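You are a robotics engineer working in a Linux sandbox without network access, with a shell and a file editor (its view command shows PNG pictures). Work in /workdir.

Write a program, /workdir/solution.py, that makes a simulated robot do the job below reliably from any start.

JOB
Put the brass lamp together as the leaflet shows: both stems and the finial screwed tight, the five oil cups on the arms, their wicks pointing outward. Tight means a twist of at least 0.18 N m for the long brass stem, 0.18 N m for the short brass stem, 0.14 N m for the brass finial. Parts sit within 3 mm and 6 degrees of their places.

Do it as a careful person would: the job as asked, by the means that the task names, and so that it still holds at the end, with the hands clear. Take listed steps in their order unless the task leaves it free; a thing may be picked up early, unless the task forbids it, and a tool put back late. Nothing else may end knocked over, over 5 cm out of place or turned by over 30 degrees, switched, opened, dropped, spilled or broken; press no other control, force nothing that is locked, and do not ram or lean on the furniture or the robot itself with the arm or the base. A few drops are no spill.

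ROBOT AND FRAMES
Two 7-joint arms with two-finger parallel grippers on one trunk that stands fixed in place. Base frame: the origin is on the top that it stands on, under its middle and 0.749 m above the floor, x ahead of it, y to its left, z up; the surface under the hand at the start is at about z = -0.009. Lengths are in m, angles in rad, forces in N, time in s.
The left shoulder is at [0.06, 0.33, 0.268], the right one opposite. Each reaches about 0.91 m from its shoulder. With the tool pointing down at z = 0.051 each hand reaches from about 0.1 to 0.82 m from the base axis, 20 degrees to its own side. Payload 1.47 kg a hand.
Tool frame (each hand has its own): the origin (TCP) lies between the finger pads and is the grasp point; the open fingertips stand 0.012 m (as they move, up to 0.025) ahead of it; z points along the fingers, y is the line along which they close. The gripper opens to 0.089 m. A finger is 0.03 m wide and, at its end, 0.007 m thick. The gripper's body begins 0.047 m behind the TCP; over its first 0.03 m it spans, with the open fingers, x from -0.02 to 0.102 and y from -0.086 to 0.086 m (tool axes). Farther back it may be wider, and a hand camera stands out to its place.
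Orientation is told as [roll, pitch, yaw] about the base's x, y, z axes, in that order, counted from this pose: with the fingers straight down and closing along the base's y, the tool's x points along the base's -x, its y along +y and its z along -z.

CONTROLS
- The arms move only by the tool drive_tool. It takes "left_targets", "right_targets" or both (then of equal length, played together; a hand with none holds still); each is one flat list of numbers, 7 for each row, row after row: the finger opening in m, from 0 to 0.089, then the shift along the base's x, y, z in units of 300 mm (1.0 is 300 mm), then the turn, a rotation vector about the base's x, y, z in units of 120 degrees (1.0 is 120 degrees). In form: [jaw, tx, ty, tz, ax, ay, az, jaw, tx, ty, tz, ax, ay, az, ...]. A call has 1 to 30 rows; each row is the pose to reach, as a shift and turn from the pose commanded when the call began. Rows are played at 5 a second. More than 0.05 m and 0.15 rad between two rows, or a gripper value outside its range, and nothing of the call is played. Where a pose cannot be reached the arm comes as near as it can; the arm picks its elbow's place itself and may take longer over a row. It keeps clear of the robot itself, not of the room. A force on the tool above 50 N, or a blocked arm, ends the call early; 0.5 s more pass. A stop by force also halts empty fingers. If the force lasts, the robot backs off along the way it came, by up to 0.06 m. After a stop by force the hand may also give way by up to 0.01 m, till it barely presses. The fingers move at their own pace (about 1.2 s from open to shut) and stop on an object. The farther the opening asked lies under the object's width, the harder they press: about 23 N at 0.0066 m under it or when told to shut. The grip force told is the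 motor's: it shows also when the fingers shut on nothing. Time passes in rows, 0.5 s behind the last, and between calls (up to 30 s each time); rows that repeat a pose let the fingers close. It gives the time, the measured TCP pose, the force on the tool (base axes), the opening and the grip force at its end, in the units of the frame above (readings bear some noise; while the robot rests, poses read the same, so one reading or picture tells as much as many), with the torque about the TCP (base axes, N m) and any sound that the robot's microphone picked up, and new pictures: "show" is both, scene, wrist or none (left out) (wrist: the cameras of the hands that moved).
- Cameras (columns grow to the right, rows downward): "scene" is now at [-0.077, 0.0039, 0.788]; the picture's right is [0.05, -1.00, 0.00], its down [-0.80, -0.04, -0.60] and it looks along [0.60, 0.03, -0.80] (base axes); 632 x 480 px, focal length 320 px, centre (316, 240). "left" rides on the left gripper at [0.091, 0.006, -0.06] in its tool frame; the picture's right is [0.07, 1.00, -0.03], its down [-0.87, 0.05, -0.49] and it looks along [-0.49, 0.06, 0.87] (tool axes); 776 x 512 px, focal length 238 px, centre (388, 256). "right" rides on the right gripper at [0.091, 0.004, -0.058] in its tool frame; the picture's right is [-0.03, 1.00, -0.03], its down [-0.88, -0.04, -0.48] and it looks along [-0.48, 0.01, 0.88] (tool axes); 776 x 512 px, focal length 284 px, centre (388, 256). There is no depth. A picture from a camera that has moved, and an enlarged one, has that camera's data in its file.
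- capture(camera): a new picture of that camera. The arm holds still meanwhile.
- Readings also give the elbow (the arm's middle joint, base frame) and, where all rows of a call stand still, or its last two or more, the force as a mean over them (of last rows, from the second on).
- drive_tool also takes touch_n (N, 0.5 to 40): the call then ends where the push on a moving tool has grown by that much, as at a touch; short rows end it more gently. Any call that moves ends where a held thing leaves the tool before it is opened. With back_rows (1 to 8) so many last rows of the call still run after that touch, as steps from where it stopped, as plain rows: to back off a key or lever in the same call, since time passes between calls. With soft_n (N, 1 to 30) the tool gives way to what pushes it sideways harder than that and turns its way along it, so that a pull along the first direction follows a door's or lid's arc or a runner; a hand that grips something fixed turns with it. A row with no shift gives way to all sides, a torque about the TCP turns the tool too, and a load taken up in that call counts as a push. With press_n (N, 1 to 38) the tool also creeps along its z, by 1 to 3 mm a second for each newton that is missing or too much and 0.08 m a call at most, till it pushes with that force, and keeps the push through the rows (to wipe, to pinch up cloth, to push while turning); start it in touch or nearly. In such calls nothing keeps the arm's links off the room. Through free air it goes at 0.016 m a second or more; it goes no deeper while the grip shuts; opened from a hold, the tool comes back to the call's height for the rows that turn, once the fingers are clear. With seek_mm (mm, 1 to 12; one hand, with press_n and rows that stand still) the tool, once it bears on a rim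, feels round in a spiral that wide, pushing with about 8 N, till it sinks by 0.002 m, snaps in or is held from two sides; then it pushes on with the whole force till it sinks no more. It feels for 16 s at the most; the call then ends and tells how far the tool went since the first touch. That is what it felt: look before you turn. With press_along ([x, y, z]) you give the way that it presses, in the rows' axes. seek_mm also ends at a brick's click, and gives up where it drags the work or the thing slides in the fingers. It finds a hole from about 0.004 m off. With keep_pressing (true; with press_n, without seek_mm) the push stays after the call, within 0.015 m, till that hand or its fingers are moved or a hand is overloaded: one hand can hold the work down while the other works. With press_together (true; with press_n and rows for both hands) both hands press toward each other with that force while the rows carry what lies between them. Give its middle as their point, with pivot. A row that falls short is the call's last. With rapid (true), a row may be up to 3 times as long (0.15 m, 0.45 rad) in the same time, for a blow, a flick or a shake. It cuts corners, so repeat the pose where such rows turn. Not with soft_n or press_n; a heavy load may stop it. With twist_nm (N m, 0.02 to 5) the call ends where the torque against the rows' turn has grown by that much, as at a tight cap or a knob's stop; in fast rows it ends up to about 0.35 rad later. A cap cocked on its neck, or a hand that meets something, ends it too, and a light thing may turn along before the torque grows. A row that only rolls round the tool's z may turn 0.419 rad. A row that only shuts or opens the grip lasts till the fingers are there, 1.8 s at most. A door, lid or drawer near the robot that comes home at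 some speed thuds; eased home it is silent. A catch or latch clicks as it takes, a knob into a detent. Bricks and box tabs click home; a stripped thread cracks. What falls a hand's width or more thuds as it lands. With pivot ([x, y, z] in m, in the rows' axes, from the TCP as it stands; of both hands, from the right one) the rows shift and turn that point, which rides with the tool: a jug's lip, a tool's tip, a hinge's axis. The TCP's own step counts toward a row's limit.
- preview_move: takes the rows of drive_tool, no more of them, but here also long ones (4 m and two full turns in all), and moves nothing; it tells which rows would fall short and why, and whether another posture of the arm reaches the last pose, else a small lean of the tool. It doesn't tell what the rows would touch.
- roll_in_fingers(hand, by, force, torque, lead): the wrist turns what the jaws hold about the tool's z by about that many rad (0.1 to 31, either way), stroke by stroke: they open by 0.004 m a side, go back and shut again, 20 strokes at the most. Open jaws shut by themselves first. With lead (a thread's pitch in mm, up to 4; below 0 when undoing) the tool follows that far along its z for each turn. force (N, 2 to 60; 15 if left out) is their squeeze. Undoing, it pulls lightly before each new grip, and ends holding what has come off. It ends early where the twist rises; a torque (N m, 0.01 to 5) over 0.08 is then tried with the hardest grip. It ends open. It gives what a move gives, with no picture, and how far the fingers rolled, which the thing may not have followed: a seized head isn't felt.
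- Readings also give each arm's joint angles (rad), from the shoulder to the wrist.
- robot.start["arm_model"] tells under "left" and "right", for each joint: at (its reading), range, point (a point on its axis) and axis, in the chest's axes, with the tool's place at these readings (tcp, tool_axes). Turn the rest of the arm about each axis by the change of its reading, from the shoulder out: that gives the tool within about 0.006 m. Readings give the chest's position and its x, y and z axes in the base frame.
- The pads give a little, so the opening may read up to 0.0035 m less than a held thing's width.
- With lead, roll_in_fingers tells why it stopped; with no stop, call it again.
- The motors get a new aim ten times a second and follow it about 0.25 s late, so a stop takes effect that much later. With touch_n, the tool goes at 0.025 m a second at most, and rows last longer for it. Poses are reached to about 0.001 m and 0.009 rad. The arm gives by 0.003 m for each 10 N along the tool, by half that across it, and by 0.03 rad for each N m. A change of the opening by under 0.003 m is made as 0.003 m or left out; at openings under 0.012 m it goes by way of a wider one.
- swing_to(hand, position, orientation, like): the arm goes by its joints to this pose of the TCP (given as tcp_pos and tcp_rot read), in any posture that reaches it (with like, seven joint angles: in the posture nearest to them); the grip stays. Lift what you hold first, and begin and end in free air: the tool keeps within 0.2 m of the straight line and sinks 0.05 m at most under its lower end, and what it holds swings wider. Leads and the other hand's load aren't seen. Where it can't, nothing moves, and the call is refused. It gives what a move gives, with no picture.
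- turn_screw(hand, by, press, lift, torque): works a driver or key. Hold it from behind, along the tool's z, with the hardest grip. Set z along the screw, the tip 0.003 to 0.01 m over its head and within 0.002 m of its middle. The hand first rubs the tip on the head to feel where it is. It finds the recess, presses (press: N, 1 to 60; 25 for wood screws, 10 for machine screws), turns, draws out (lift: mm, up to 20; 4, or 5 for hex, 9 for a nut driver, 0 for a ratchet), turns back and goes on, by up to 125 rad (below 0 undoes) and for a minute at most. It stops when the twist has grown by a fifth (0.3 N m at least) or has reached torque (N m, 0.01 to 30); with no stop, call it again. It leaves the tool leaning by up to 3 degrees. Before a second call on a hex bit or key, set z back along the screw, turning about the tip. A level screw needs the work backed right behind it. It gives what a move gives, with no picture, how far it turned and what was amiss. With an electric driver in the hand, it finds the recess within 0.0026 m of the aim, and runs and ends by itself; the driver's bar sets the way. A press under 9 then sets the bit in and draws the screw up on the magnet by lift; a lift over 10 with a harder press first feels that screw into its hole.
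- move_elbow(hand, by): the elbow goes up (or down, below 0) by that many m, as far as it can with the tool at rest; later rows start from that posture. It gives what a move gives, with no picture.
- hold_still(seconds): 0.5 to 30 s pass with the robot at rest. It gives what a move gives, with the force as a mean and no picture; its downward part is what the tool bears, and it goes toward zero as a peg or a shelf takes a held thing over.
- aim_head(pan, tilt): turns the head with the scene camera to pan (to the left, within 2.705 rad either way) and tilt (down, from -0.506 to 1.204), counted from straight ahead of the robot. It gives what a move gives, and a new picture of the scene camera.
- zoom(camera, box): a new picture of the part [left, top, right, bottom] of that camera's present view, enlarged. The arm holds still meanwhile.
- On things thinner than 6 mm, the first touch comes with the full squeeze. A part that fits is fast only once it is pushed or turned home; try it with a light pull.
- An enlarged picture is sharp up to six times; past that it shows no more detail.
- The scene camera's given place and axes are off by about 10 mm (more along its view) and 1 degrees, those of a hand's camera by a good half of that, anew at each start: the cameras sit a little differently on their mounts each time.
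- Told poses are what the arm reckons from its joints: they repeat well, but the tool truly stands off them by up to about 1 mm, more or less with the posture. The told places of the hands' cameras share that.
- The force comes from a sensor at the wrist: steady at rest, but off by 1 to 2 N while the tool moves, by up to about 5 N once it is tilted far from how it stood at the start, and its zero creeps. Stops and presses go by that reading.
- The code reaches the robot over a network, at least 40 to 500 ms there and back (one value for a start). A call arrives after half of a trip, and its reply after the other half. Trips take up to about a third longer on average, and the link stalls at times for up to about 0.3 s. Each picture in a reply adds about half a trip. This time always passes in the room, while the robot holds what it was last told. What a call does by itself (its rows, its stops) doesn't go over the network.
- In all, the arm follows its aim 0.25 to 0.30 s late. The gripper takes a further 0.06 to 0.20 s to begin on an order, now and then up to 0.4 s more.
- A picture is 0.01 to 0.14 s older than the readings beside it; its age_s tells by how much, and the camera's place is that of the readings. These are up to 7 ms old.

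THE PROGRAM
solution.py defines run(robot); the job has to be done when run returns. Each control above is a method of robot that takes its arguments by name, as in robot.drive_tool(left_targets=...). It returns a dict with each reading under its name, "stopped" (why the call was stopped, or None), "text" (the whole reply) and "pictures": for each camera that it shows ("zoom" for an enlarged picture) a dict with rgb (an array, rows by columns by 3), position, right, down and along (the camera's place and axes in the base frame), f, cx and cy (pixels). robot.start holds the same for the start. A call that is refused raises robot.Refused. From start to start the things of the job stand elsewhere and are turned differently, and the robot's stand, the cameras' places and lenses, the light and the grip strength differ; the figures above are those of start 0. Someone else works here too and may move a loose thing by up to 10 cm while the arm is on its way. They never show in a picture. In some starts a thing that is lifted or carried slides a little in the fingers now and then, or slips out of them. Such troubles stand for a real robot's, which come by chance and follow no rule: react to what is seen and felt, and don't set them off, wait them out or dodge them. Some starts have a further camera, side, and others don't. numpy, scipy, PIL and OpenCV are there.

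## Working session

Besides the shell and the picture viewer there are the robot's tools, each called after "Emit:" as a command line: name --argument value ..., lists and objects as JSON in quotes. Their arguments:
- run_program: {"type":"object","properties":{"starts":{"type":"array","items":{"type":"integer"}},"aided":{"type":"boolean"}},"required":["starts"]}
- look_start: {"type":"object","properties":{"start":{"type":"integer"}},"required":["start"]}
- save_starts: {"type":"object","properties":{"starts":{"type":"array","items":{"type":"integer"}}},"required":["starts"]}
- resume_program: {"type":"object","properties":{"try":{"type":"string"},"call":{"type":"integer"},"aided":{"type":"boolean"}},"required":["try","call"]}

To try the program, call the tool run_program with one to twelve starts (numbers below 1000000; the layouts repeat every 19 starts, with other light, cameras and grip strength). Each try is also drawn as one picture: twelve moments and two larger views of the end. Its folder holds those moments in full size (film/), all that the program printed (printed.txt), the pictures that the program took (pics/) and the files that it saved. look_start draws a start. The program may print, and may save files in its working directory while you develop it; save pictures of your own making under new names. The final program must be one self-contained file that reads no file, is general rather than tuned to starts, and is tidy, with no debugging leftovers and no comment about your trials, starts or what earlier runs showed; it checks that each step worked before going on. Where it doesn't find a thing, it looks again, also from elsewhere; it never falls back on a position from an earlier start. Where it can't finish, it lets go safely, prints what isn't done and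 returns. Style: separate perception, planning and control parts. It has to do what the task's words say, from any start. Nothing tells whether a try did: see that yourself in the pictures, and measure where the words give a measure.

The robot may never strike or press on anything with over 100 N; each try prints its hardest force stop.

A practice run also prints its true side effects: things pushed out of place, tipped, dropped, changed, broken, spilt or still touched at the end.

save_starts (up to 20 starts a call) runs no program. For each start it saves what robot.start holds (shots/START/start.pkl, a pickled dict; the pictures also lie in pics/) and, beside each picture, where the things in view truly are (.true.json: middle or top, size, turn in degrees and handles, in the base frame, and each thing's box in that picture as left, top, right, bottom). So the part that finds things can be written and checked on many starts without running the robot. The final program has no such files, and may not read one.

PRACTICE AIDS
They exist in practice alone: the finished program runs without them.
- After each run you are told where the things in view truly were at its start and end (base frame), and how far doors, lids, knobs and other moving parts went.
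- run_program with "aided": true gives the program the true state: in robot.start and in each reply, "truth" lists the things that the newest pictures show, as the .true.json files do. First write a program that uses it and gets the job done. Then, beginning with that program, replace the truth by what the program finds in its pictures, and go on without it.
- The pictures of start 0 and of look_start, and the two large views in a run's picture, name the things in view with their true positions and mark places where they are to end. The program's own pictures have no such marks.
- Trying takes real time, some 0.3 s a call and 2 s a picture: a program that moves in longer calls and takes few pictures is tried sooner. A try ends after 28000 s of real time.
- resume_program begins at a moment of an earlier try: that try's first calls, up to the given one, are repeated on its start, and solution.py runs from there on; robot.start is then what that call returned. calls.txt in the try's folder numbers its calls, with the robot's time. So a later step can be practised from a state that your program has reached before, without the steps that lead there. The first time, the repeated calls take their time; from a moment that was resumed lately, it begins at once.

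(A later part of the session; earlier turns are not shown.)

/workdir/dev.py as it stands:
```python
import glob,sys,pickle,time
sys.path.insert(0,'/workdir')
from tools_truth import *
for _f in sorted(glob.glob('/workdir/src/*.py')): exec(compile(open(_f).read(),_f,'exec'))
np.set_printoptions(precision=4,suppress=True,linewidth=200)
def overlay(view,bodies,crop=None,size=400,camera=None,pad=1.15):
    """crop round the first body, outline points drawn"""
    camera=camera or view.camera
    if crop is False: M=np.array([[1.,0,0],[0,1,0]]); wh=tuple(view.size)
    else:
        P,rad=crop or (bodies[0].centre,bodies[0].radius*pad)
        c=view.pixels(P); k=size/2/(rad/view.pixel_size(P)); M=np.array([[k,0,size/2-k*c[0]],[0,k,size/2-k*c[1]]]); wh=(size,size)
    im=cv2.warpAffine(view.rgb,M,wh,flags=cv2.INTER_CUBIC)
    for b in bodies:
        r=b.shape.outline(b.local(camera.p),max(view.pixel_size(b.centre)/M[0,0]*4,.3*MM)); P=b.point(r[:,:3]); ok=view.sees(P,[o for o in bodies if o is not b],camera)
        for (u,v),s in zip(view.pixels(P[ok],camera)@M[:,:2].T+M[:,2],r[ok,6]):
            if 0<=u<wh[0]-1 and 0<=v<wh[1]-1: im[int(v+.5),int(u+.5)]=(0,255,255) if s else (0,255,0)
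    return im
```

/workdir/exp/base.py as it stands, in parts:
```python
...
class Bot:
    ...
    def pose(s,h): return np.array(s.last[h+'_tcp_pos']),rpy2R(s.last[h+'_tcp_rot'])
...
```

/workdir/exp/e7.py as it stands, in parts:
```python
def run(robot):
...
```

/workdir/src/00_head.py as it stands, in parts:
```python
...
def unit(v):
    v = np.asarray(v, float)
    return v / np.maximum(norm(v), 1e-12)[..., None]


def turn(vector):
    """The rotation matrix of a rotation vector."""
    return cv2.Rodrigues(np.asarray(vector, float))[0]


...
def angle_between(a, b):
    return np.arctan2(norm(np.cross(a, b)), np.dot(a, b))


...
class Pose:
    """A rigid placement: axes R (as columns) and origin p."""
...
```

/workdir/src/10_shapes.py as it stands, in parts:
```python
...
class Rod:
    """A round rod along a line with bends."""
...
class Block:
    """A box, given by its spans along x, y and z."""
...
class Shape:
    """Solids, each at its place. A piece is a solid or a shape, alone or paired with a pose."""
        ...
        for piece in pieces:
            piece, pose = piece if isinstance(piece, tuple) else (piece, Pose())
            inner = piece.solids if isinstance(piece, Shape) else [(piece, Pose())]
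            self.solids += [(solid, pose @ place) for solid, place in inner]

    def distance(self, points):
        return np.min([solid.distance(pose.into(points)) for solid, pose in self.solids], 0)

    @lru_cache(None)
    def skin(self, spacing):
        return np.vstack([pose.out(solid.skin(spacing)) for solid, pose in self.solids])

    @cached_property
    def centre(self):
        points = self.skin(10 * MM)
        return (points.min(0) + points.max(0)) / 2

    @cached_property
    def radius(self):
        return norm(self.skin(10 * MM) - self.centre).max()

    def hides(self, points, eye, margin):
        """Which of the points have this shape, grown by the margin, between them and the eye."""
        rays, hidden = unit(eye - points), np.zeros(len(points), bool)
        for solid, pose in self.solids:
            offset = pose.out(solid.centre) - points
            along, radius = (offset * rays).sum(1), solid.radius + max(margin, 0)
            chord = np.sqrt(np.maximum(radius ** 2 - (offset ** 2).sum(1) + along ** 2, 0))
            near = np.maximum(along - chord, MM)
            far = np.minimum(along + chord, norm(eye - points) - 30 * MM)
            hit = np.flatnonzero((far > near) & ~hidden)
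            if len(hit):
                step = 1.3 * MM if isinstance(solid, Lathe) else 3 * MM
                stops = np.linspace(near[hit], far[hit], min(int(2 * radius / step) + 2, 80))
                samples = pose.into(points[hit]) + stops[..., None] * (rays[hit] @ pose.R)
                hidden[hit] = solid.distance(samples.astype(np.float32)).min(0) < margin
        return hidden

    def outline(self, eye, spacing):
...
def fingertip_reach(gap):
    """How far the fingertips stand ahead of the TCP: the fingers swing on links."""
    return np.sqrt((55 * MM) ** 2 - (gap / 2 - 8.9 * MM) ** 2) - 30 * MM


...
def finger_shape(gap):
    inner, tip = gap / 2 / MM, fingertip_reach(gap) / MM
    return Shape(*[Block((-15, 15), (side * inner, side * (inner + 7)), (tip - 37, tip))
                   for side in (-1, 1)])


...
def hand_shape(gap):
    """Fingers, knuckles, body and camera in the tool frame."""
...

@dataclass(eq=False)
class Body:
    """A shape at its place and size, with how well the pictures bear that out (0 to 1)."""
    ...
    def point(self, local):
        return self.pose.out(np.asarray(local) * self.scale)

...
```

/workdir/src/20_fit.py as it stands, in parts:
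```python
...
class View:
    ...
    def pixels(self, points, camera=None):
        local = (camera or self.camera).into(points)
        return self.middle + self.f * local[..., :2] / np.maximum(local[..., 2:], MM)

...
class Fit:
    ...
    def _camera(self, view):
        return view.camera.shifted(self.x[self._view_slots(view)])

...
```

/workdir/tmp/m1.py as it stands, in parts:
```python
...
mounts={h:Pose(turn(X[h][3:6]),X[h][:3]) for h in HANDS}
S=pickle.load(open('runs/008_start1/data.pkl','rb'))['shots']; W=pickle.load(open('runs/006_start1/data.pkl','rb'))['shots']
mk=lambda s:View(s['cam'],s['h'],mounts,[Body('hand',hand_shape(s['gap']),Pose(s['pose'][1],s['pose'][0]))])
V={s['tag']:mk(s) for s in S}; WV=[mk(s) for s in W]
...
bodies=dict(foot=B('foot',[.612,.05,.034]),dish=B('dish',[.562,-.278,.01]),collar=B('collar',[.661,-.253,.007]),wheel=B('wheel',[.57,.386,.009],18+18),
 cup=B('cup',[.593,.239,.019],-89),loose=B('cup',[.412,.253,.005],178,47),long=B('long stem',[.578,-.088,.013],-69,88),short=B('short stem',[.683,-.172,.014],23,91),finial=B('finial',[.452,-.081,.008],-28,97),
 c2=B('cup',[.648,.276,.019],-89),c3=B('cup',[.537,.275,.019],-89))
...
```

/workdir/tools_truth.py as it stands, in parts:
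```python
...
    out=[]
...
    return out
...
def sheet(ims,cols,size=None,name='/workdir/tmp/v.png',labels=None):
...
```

```bash
cd /workdir && cat exp/base.py tools_truth.py last.py
```

```text
import numpy as np, pickle, time, cv2
from scipy.spatial.transform import Rotation as Rot
R0=np.diag([-1.,1.,-1.])
def Rz(a): return Rot.from_euler('z',a).as_matrix()
def Ry(a): return Rot.from_euler('y',a).as_matrix()
def Rx(a): return Rot.from_euler('x',a).as_matrix()
def rpy2R(r): return Rot.from_euler('xyz',r).as_matrix()@R0
def R2rpy(R): return Rot.from_matrix(R@R0.T).as_euler('xyz')
def unit(v): v=np.asarray(v,float); return v/np.linalg.norm(v)
np.set_printoptions(precision=4,suppress=True,linewidth=200)
class Bot:
    def __init__(s,robot):
        s.r=robot; s.last=robot.start
        s.cmd={h:s.pose(h) for h in ('left','right')}
        s.jaw={h:min(0.089,s.last[h+'_finger_gap']) if s.last[h+'_grip_force']<5 else 0.0 for h in ('left','right')}
    def pose(s,h): return np.array(s.last[h+'_tcp_pos']),rpy2R(s.last[h+'_tcp_rot'])
    def call(s,name,**k):
        r=getattr(s.r,name)(**k)
        if 'time' in r and 'left_tcp_pos' in r: s.last=r
        return r
    def sync(s,h): s.cmd[h]=s.pose(h)
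    def show(s,h,tag='',*names):
        l=s.last
        extra=[x for x in l['text'].split('\n') if not x.startswith(('left_','right_','chest','time','head')) and 'joints allow' not in x]
        print(tag,'t',l['time'],l[h+'_tcp_pos'],'F',l[h+'_force'],'T',l[h+'_wrist_torque'],'g',l[h+'_finger_gap'],l[h+'_grip_force'],'q7',l[h+'_joint angles'][6],*extra,*[(n,t['centre'],t['yaw'],t['tilt']) for n in names for t in s.truth(n)])
    def swing(s,h,p,R,like=None):
        k={} if like is None else dict(like=[float(x) for x in like])
        r=s.call('swing_to',hand=h,position=[float(x) for x in p],orientation=R2rpy(R).tolist(),**k)
        s.cmd[h]=(np.array(p,float),R); return r
    def move(s,h,p=None,R=None,jaw=None,step=0.04,astep=0.14,hold=0,n=None,**k):
        p0,Ra=s.cmd[h]
        p=p0 if p is None else np.array(p,float); R=Ra if R is None else R
        if jaw is not None: s.jaw[h]=jaw
        rv=Rot.from_matrix(R@Ra.T).as_rotvec(); d=p-p0
        n=n or max(1,int(np.ceil(max(np.linalg.norm(d)/step,np.linalg.norm(rv)/astep))))
        fr=[i/n for i in range(1,n+1)]+[1]*hold; f0=0
        for i in range(0,len(fr),30):
            rows=[]
            for f in fr[i:i+30]: rows+=[s.jaw[h],*(d*(f-f0)/0.3),*(rv*(f-f0)/np.radians(120))]
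            f0=f
            r=s.call('drive_tool',**{h+'_targets':[float(x) for x in rows]},**k)
            if r['stopped'] or 'press_n' in k or 'soft_n' in k: s.sync(h); return r
        s.cmd[h]=(p,R); return r
    def rel(s,h,d,**k): return s.move(h,s.cmd[h][0]+np.array(d),**k)
    def pic(s,h): return s.call('capture',camera=h)['pictures'][h]
    def zoom(s,h,box): return s.call('zoom',camera=h,box=[float(b) for b in box])['pictures']['zoom']
    def truth(s,name): return [t for t in s.last['truth'] if name in t['name']]
def proj(c,P):
    d=np.asarray(P)-c['position']; z=d@c['along']
    return np.stack([c['cx']+c['f']*(d@c['right'])/z,c['cy']+c['f']*(d@c['down'])/z],-1)
_M={}
def mount(b,h):
    if h not in _M: _M[h]=(b.pic(h),b.pose(h))
    c,(p,R)=_M[h]
    return R.T@(c['position']-p), R.T@np.stack([c['right'],c['down'],c['along']],1), c['f']
def camnow(b,h):
    t,M,f=mount(b,h); p,R=b.pose(h); A=R@M
    return dict(position=p+R@t,right=A[:,0],down=A[:,1],along=A[:,2],f=f,cx=388.,cy=256.)
def zoomat(b,h,P,rad):
    c=camnow(b,h); u,v=proj(c,P); r=c['f']*rad/((np.asarray(P)-c['position'])@c['along'])
    return b.zoom(h,[max(0,u-r),max(0,v-r),min(775,u+r),min(511,v+r)])
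class Kin:
    def __init__(s,start,h):
        m=start['arm_model'][h]; s.q0=np.array(m['at']); s.lim=np.array(m['range'])
        C=np.array(start['chest axes']).T; c=np.array(start['chest position'])
        s.pt=np.array(m['point'])@C.T+c; s.ax=np.array(m['axis'])@C.T; s.ax/=np.linalg.norm(s.ax,axis=1)[:,None]
        s.tcp=C@m['tcp']+c; s.R=C@np.array(m['tool_axes']).T
    def fk(s,q):
        Rs=Rot.from_rotvec(s.ax*(np.asarray(q)-s.q0)[:,None]).as_matrix()
        R=np.eye(3); t=np.zeros(3); P=np.zeros((7,3)); A=np.zeros((7,3))
        for i in range(7):
            P[i]=R@s.pt[i]+t; A[i]=R@s.ax[i]; R=R@Rs[i]; t=P[i]-R@s.pt[i]
        return R@s.tcp+t,R@s.R,P,A
    def ik(s,p,R,q,pull=0.3,it=60):
        q=np.array(q,float)
        for _ in range(it):
            x,Rc,P,A=s.fk(q); e=np.r_[p-x,0.3*Rot.from_matrix(R@Rc.T).as_rotvec()]
            J=np.vstack([np.cross(A,x-P).T,0.3*A.T]); Ji=J.T@np.linalg.inv(J@J.T+1e-4*np.eye(6))
            n=np.zeros(7); n[2]=-pull*q[2]
            d=Ji@e+n-Ji@(J@n); d*=min(1,0.4/max(1e-9,abs(d).max())); q=q+d
            if abs(d).max()<1e-4: break
        return q,np.linalg.norm(e)
    def solve(s,p,R):
        az=np.arctan2(*(p-s.pt[0])[1::-1])*np.sign(s.ax[0][2])
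        q,e=s.ik(p,R,[az,0.4,0,1.5,0,1.1,0]); q=(q+np.pi)%(2*np.pi)-np.pi
        return q if e<1e-3 and (q>s.lim[:,0]+.03).all() and (q<s.lim[:,1]-.03).all() else None
def twist(b,h,a,dz=0,jaw=None,astep=.41,**k):
    if jaw is not None: b.jaw[h]=jaw
    p,R=b.cmd[h]; n=int(np.ceil(abs(a)/astep)); rows=[]
    for i in range(1,n+1): rows+=[b.jaw[h],0,0,dz*i/n/.3,*(R[:,2]*a*i/n/np.radians(120))]
    r=b.call('drive_tool',**{h+'_targets':[float(x) for x in rows]},**k)
    if r['stopped'] or k.get('press_n'): b.sync(h)
    else: b.cmd[h]=(p+[0,0,dz],Rot.from_rotvec(R[:,2]*a).as_matrix()@R)
    return r
import json,glob,pickle
def truth(s):
    out=[]
    for f in sorted(glob.glob(f'/workdir/shots/{s}/pics/*.true.json')):
        for t in json.load(open(f))['things']:
            if not any(o['name']==t['name'] and o['centre']==t['centre'] for o in out): out.append(t)
    return out
def start(s): return pickle.load(open(f'/workdir/shots/{s}/start.pkl','rb'))
import numpy as np, cv2
from PIL import Image
def sheet(ims,cols,size=None,name='/workdir/tmp/v.png',labels=None):
    size=size or ims[0].shape[1::-1]
    if isinstance(size,int): size=(size,size)
    out=np.zeros((size[1]*-(-len(ims)//cols),size[0]*cols,3),np.uint8)
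    for i,im in enumerate(ims):
        if im.ndim==2: im=np.dstack([im]*3)
        k=min(size[0]/im.shape[1],size[1]/im.shape[0]); im=cv2.resize(np.ascontiguousarray(im).astype(np.uint8),(min(size[0],round(im.shape[1]*k)),min(size[1],round(im.shape[0]*k))),interpolation=cv2.INTER_AREA if k<1 else cv2.INTER_CUBIC)
        if labels: cv2.putText(im,str(labels[i]),(3,14),0,0.45,(0,0,0),3); cv2.putText(im,str(labels[i]),(3,14),0,0.45,(255,255,255),1)
        y,x=i//cols*size[1],i%cols*size[0]; out[y:y+im.shape[0],x:x+im.shape[1]]=im
    Image.fromarray(out).save(name)
import sys,glob
from tools_truth import *
d=sorted(glob.glob('runs/*'))[-1]; n=int(sys.argv[1])
F=[f for f in sorted(glob.glob(d+'/pics/*.png')) if 'scene' not in f and 'side' not in f][-n:]
sheet([np.array(Image.open(f).convert('RGB')) for f in F],3,(500,330),labels=[f.split('/')[-1] for f in F])
```

```bash
cd /workdir && rm -f tmp/v.png && python tmp/m1.py
```

```text
6.269694805145264
foot [0.6129 0.05   0.0338] 0.2 0.51 0.999
dish [ 0.5613 -0.2778  0.0118] 0.4 0.07 0.999
collar [ 0.661  -0.2527  0.0071] 2.4 0.28 0.999
wheel [0.5773 0.3845 0.0095] 0.6 0.5 0.999
cup [0.5927 0.2386 0.0222] 0.4 0.52 0.999
loose [0.4108 0.2535 0.0058] 44.9 0.48 0.999
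long [ 0.5779 -0.0879  0.0128] 88.3 0.56 0.999
short [ 0.6823 -0.1727  0.0136] 91.0 0.55 0.999
finial [ 0.4519 -0.0807  0.0077] 97.4 0.53 0.999
c2 [0.6485 0.2757 0.022 ] 0.8 0.48 0.999
c3 [0.5373 0.276  0.0198] 8.4 0.39 0.999
[ 3.7805  3.9279 -6.862 ] [-0.1567 -0.0298  0.3196]
[0.4362 2.5532 4.4032] [-0.1915  0.3484  0.9461]
```

View /workdir/tmp/v.png

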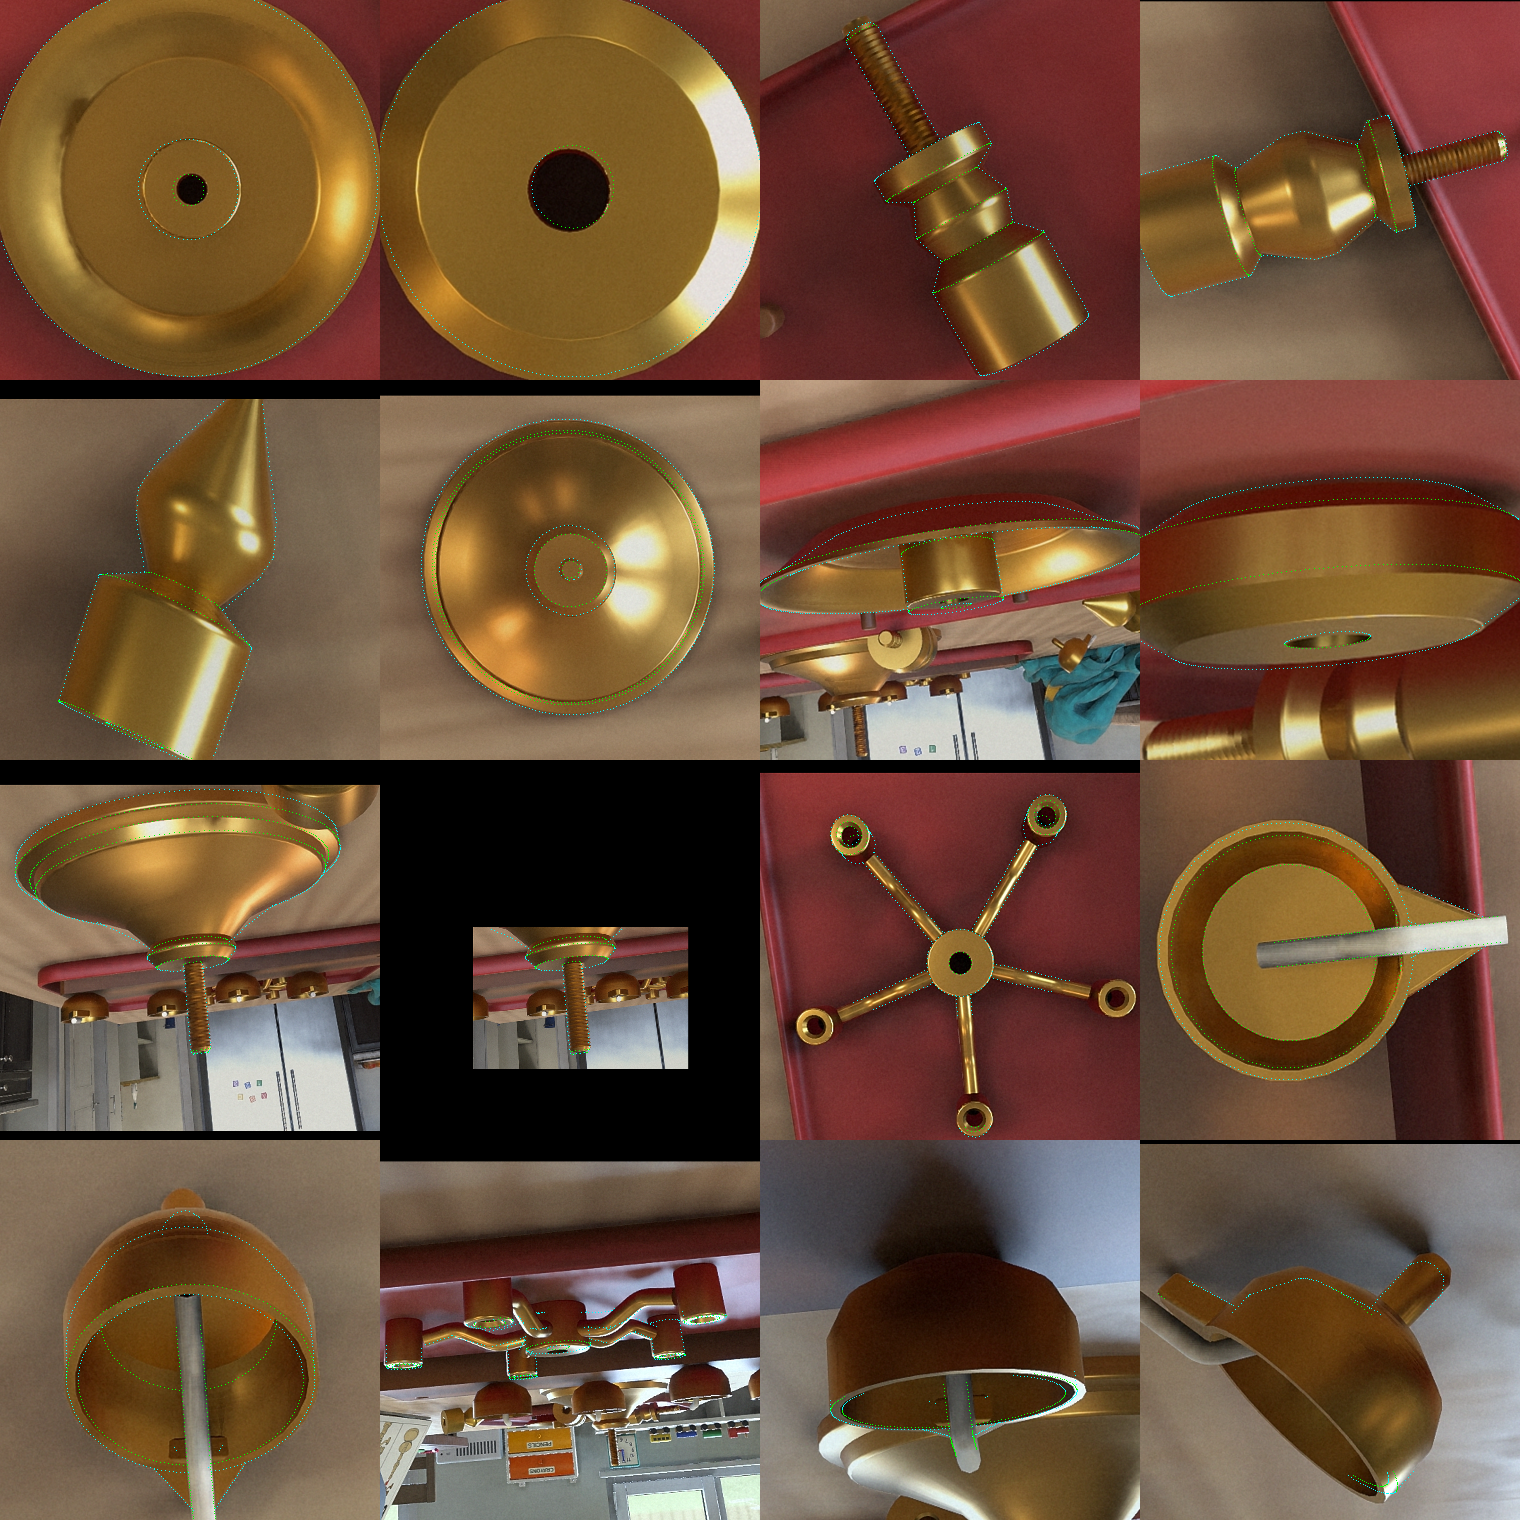

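View /workdir/start0/pics/000_scene.png

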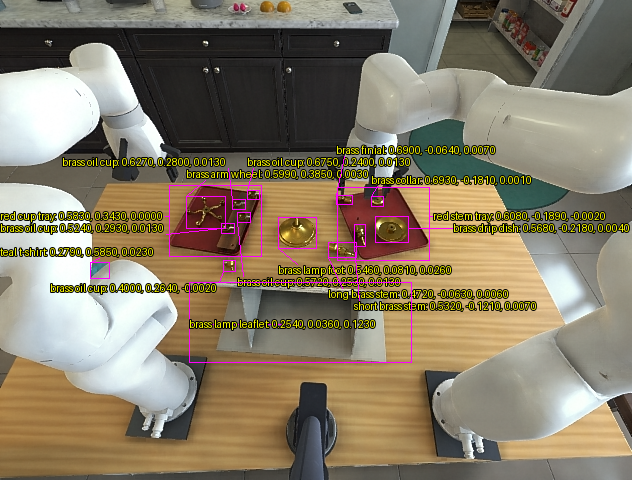

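```bash
cd /workdir && cat > tmp/h1.py <<'E'
exec(open('/workdir/tmp/m1.py').read().split("if __name__")[0])
mounts['left']=Pose(turn(np.radians([-0.1567,-0.0298,0.3196])),np.array([3.78,3.93,-6.86])*MM)
mounts['right']=Pose(turn(np.radians([-0.1915,0.3484,0.9461])),np.array([.44,2.55,4.4])*MM)
ims=[]
for s in S:
    if s['tag'].startswith('hand'):
        print(s['tag'],s['h'],s.keys(),s['other'][0])
        g={'a':89}.get(s['tag'][5:]) or int(s['tag'][5:])
        b=Body('hand',hand_shape(g*MM),Pose(s['other'][1],s['other'][0]))
        v=V[s['tag']]; v.blockers=[]
        ims.append(overlay(v,[b],crop=(b.point([.02,0,-.06]),.12),size=700))
sheet(ims,3)
E
rm -f tmp/v.png; python tmp/h1.py
```

```text
hand_a left dict_keys(['h', 'tag', 'cam', 'pose', 'q', 'gap', 'other']) [ 0.5499 -0.0501  0.1998]
hand_89 left dict_keys(['h', 'tag', 'cam', 'pose', 'q', 'gap', 'other']) [ 0.5501 -0.0499  0.1999]
hand_45 left dict_keys(['h', 'tag', 'cam', 'pose', 'q', 'gap', 'other']) [ 0.5501 -0.0498  0.1998]
hand_30 left dict_keys(['h', 'tag', 'cam', 'pose', 'q', 'gap', 'other']) [ 0.5501 -0.0499  0.1998]
hand_0 left dict_keys(['h', 'tag', 'cam', 'pose', 'q', 'gap', 'other']) [ 0.5501 -0.0499  0.1997]
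```

View /workdir/tmp/v.png

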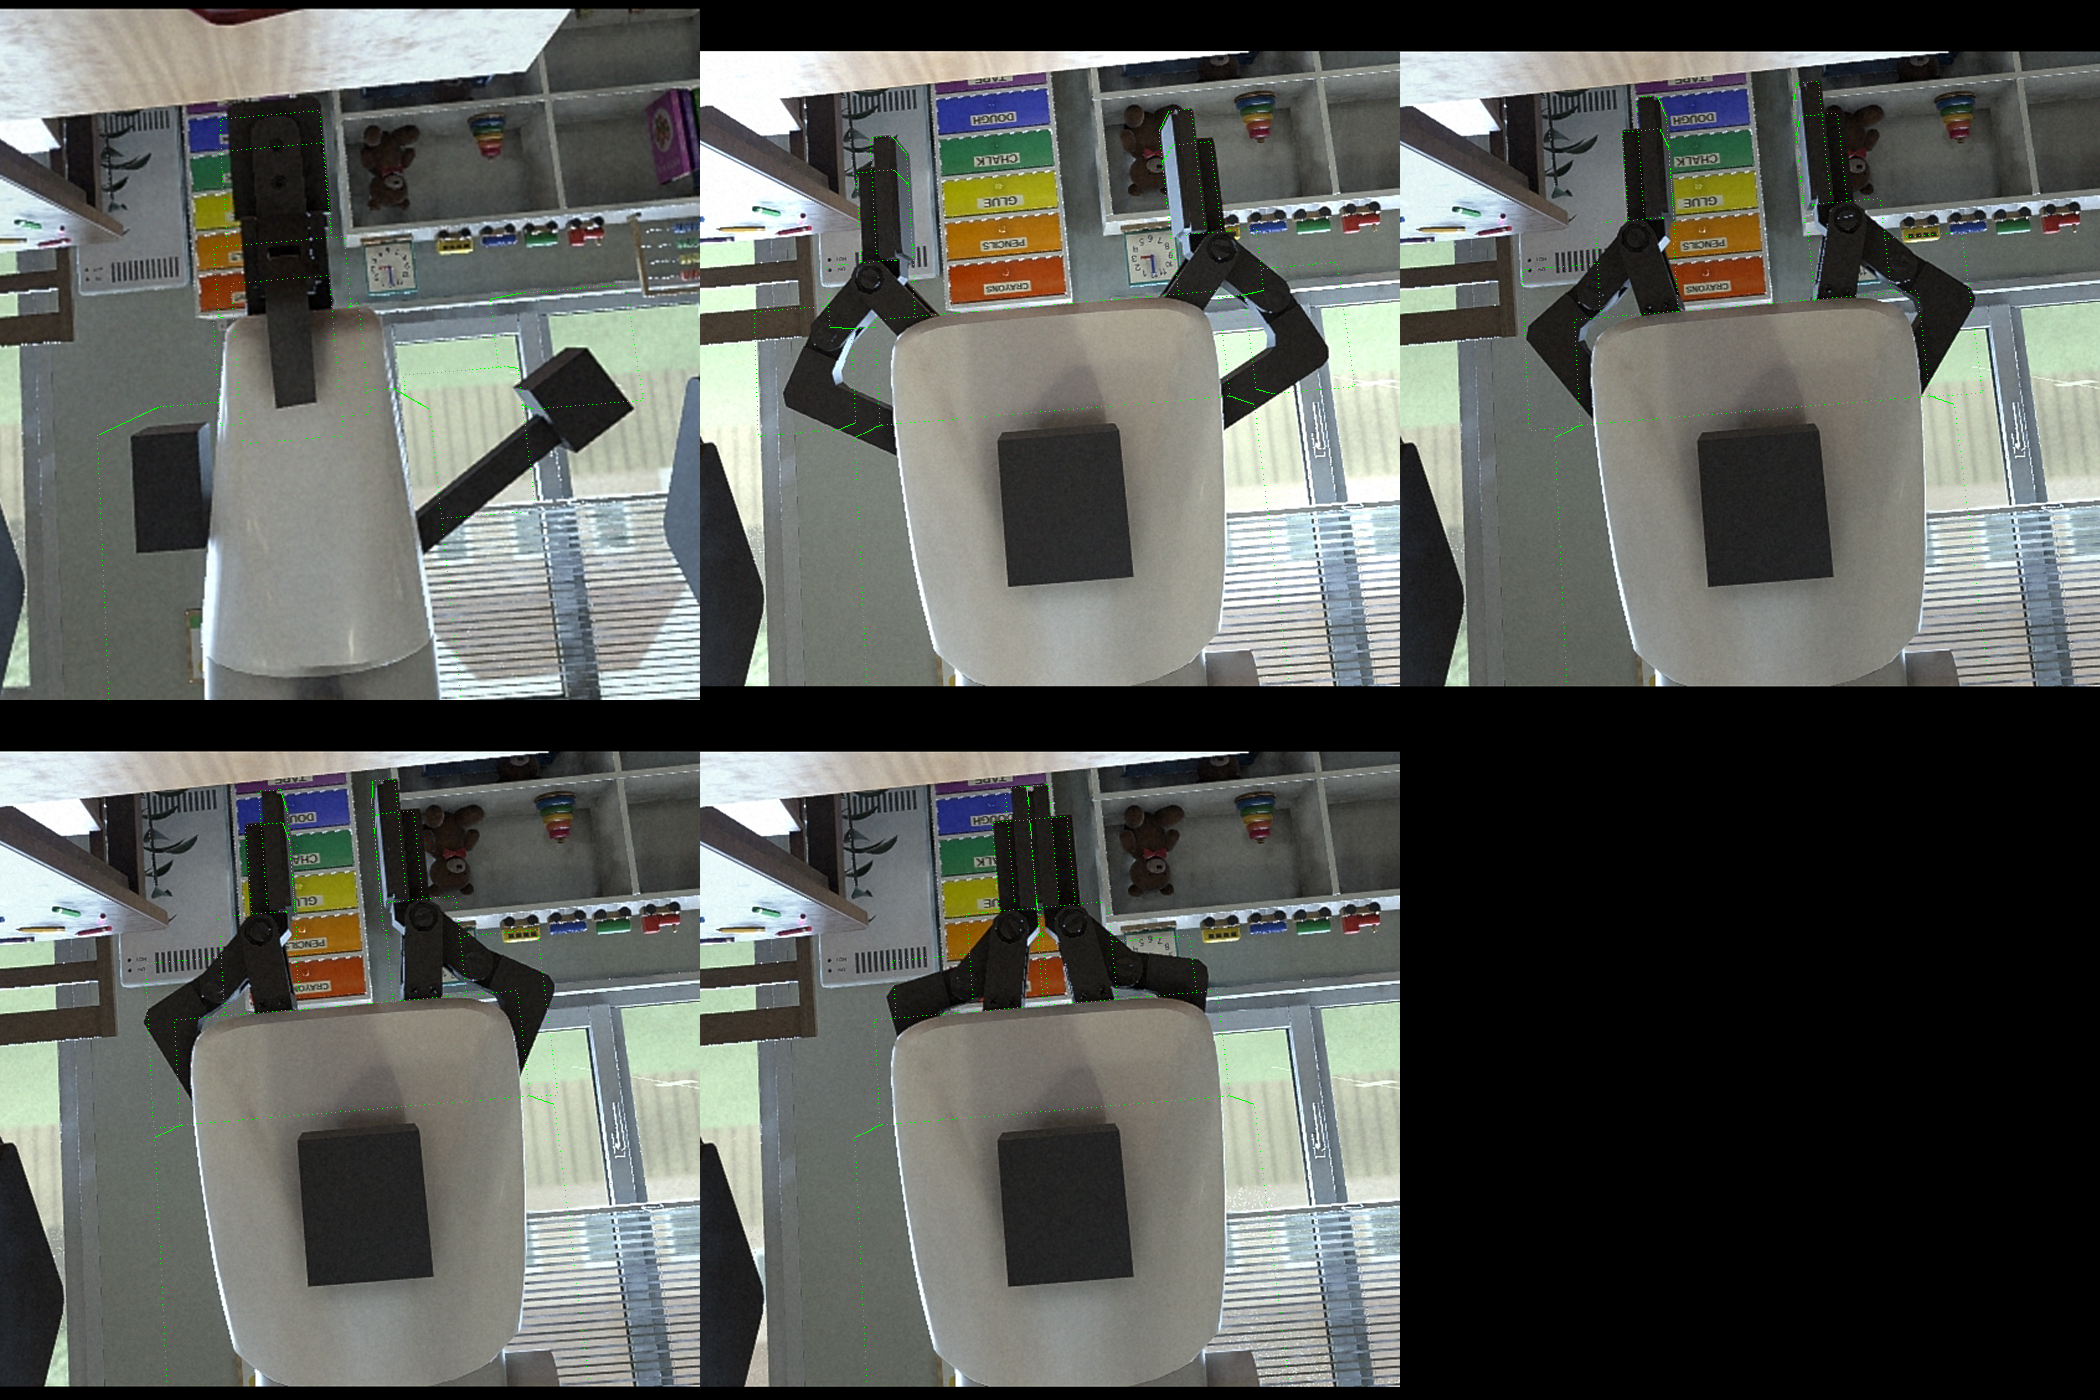

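```bash
cd /workdir && cat >> dev.py <<'E'
def rectify(view,origin,ex,ey,xr,yr,k=3,grid=10,camera=None,gain=1):
    """picture on a plane; xr, yr in mm; k px per mm; y runs up"""
    X,Y=np.meshgrid(np.arange(xr[0],xr[1],1/k),np.arange(yr[1],yr[0],-1/k))
    P=origin+X[...,None]*MM*ex+Y[...,None]*MM*ey
    im=cv2.remap(view.rgb,view.pixels(P,camera).astype(np.float32),None,cv2.INTER_CUBIC)
    if gain!=1: im=(255*(im/255.)**(1/gain)).astype(np.uint8)
    for x in range(-(-xr[0]//grid)*grid,xr[1],grid):
        u=int(round((x-xr[0])*k)); im[::4,u]=(0,255,255); 
        if x%(2*grid)==0: cv2.putText(im,str(x),(u+1,10),0,.35,(255,0,255),1)
    for y in range(-(-yr[0]//grid)*grid+grid,yr[1],grid):
        v=int(round((yr[1]-y)*k)); im[v,::4]=(0,255,255); 
        if y%(2*grid)==0: cv2.putText(im,str(y),(1,v-1),0,.35,(255,0,255),1)
    return im
E
cat > tmp/h2.py <<'E'
exec(open('/workdir/tmp/h1.py').read().split("ims=[]")[0])
ims=[]
for s in S:
    if s['tag'] in('hand_a','hand_89','hand_30','hand_0'):
        p,R=s['other']; v=V[s['tag']]
        if s['tag']=='hand_a': ims.append(rectify(v,p,R[:,0],R[:,2],(-80,120),(-170,30),gain=1.6))
        else: ims.append(rectify(v,p,R[:,1],R[:,2],(-100,100),(-170,30),gain=1.6))
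sheet(ims,2)
E
rm -f tmp/v.png; python tmp/h2.py
```

```text
(no output)
```

View /workdir/tmp/v.png

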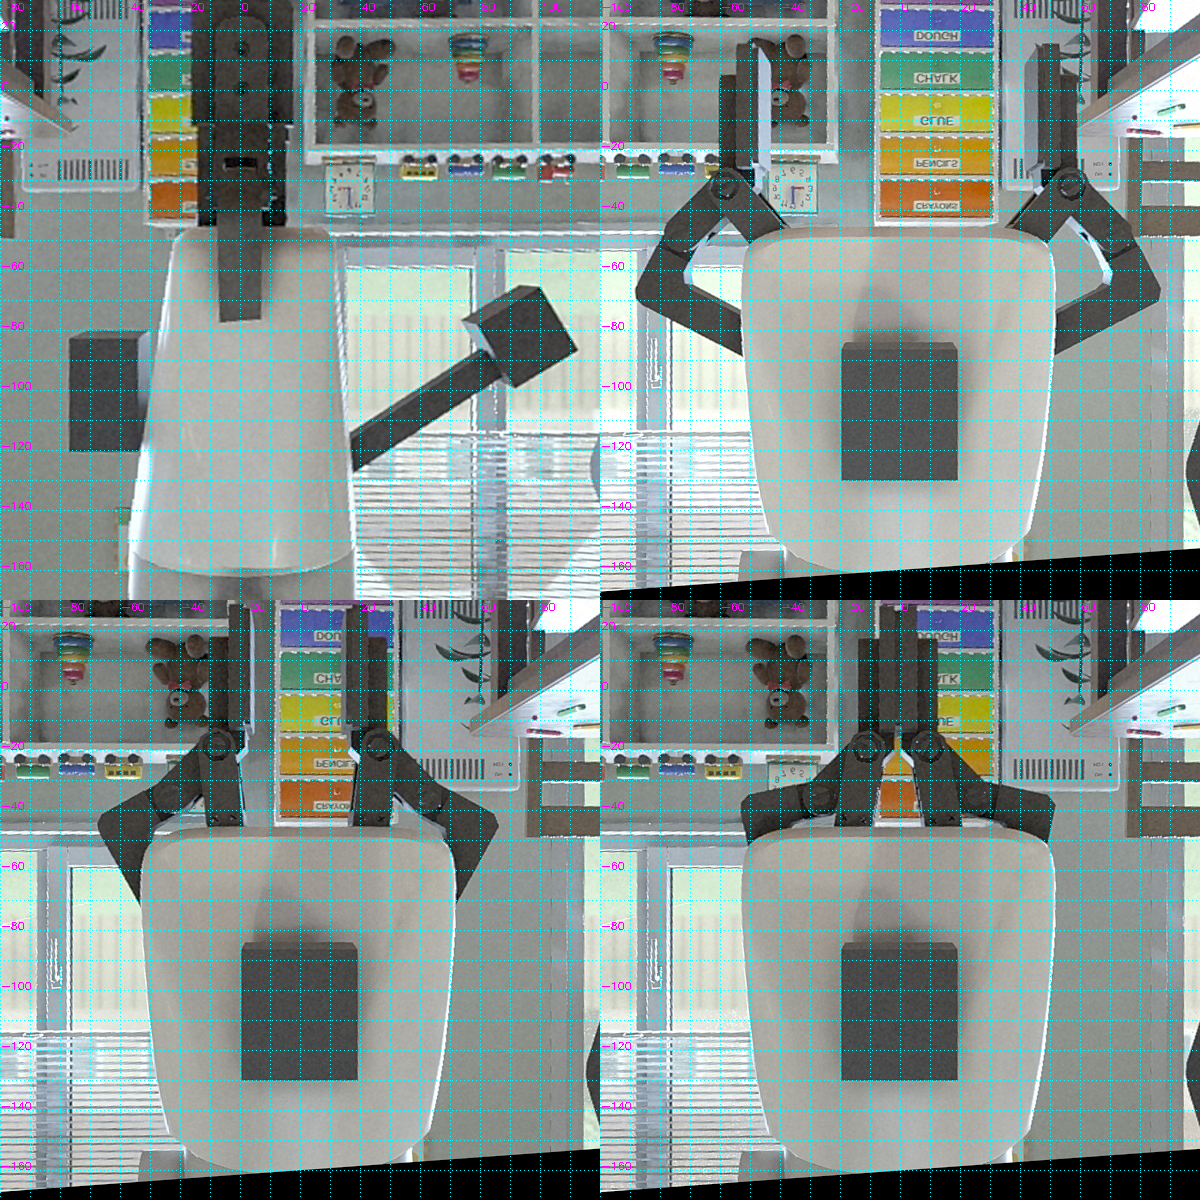

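```bash
cd /workdir && python - <<'E'
import re
s=open('src/10_shapes.py').read()
a=s.index("@lru_cache(None)\ndef hand_shape"); b=s.index("@dataclass(eq=False)\nclass Body")
s=s[:a]+'''@lru_cache(None)
def jaw_shape(gap):
    """The fingers with their links and the palm, in the tool frame."""
    inner, tip = gap / 2 / MM, fingertip_reach(gap) / MM
    pieces = [finger_shape(gap), Block((-25, 25), (-52, 52), (-80, -46))]
    for side in (-1, 1):
        pieces += [Block((-10, 10), (side * inner, side * (inner + 13)), (tip - 45, tip - 10)),
                   Block((-15, 15), (side * (inner + 1), side * (inner + 18)), (-47, tip - 38)),
                   Rod(17, (0, side * (inner + 11), tip - 48),
                       (0, side * (45 + 0.76 * inner), -41 - 0.54 * inner), (0, side * 42, -80))]
    return Shape(*pieces)


WRIST = Shape(Block((-37, 37), (-52, 52), (-160, -80)), Block((-56, -37), (-18, 18), (-121, -80)),
              Block((75, 111), (-16, 22), (-99, -62)), Rod(16, (37, 0, -122), (84, 3, -89)))


@lru_cache(None)
def hand_shape(gap):
    return Shape(jaw_shape(gap), WRIST)


'''+s[b:]
open('src/10_shapes.py','w').write(s)
E
sed -i "s/hand_shape(s\['gap'\])/jaw_shape(s['gap'])/" tmp/m1.py
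cat > tmp/m2.py <<'E'
exec(open('/workdir/tmp/m1.py').read().split("if __name__")[0])
F=Fit({b:FREE for b in bodies.values()},views,calibrate=True).run((6*MM,4*MM,3*MM,1.5*MM))
def prof(n,tag,xr,yr,k,grid=5):
    b=bodies[n]; v=V[tag]; cam=F._camera(v); ex=unit(np.cross(b.pose.z,cam.p-b.centre))
    print(n,tag,'elev',90-np.degrees(angle_between(b.pose.z,cam.p-b.centre)), 'ex in body',ex@b.pose.R)
    return rectify(v,b.pose.p,ex,b.pose.z,xr,yr,k,grid,cam,gain=1.4)
sheet([prof('loose','loose_side',(-35,35),(-10,40),11),prof('dish','dish_side',(-62,10),(-20,30),11),prof('collar','collar_side',(-25,25),(-10,25),15),prof('foot','foot_side',(-70,20),(-15,50),8)],2,(780,550))
E
rm -f tmp/v.png; python tmp/m2.py; python - <<'E'
import sys; sys.path.insert(0,'/workdir')
from tools_truth import *
for t in truth(1): print(t['name'],t['size'],t['centre'],t.get('tilt'))
E
```

```text
loose loose_side elev 15.7173313368842 ex in body [ 0.9518 -0.3066 -0.    ]
dish dish_side elev 9.487924355504546 ex in body [ 0.9023  0.4311 -0.    ]
collar collar_side elev 11.046417113876231 ex in body [ 0.9987 -0.0512  0.    ]
foot foot_side elev 11.318013626251968 ex in body [ 0.9931 -0.1174  0.    ]
brass lamp foot [0.13, 0.13, 0.075] [0.612, 0.05, 0.034] 0
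brass drip dish [0.113, 0.113, 0.02] [0.562, -0.278, 0.01] 0
brass collar [0.043, 0.04, 0.014] [0.661, -0.253, 0.007] 0
brass arm wheel [0.135, 0.129, 0.018] [0.57, 0.386, 0.009] 0
brass oil cup [0.043, 0.032, 0.03] [0.704, 0.24, 0.019] 0
brass oil cup [0.043, 0.032, 0.03] [0.648, 0.276, 0.019] 0
brass oil cup [0.043, 0.032, 0.03] [0.593, 0.239, 0.019] 0
brass oil cup [0.043, 0.032, 0.03] [0.537, 0.275, 0.019] 0
brass oil cup [0.043, 0.032, 0.03] [0.412, 0.253, 0.005] 47
long brass stem [0.031, 0.031, 0.089] [0.578, -0.088, 0.013] 88
short brass stem [0.028, 0.028, 0.077] [0.683, -0.172, 0.014] 91
brass finial [0.027, 0.027, 0.057] [0.452, -0.081, 0.008] 97
brass lamp leaflet [0.42, 0.193, 0.265] [0.265, 0.018, 0.129] 0
red stem tray [0.243, 0.284, 0.015] [0.595, -0.234, 0.004] 0
red cup tray [0.243, 0.284, 0.02] [0.592, 0.337, 0.006] 0Traceback (most recent call last):
  File "<stdin>", line 3, in <module>
KeyError: 'size'
```

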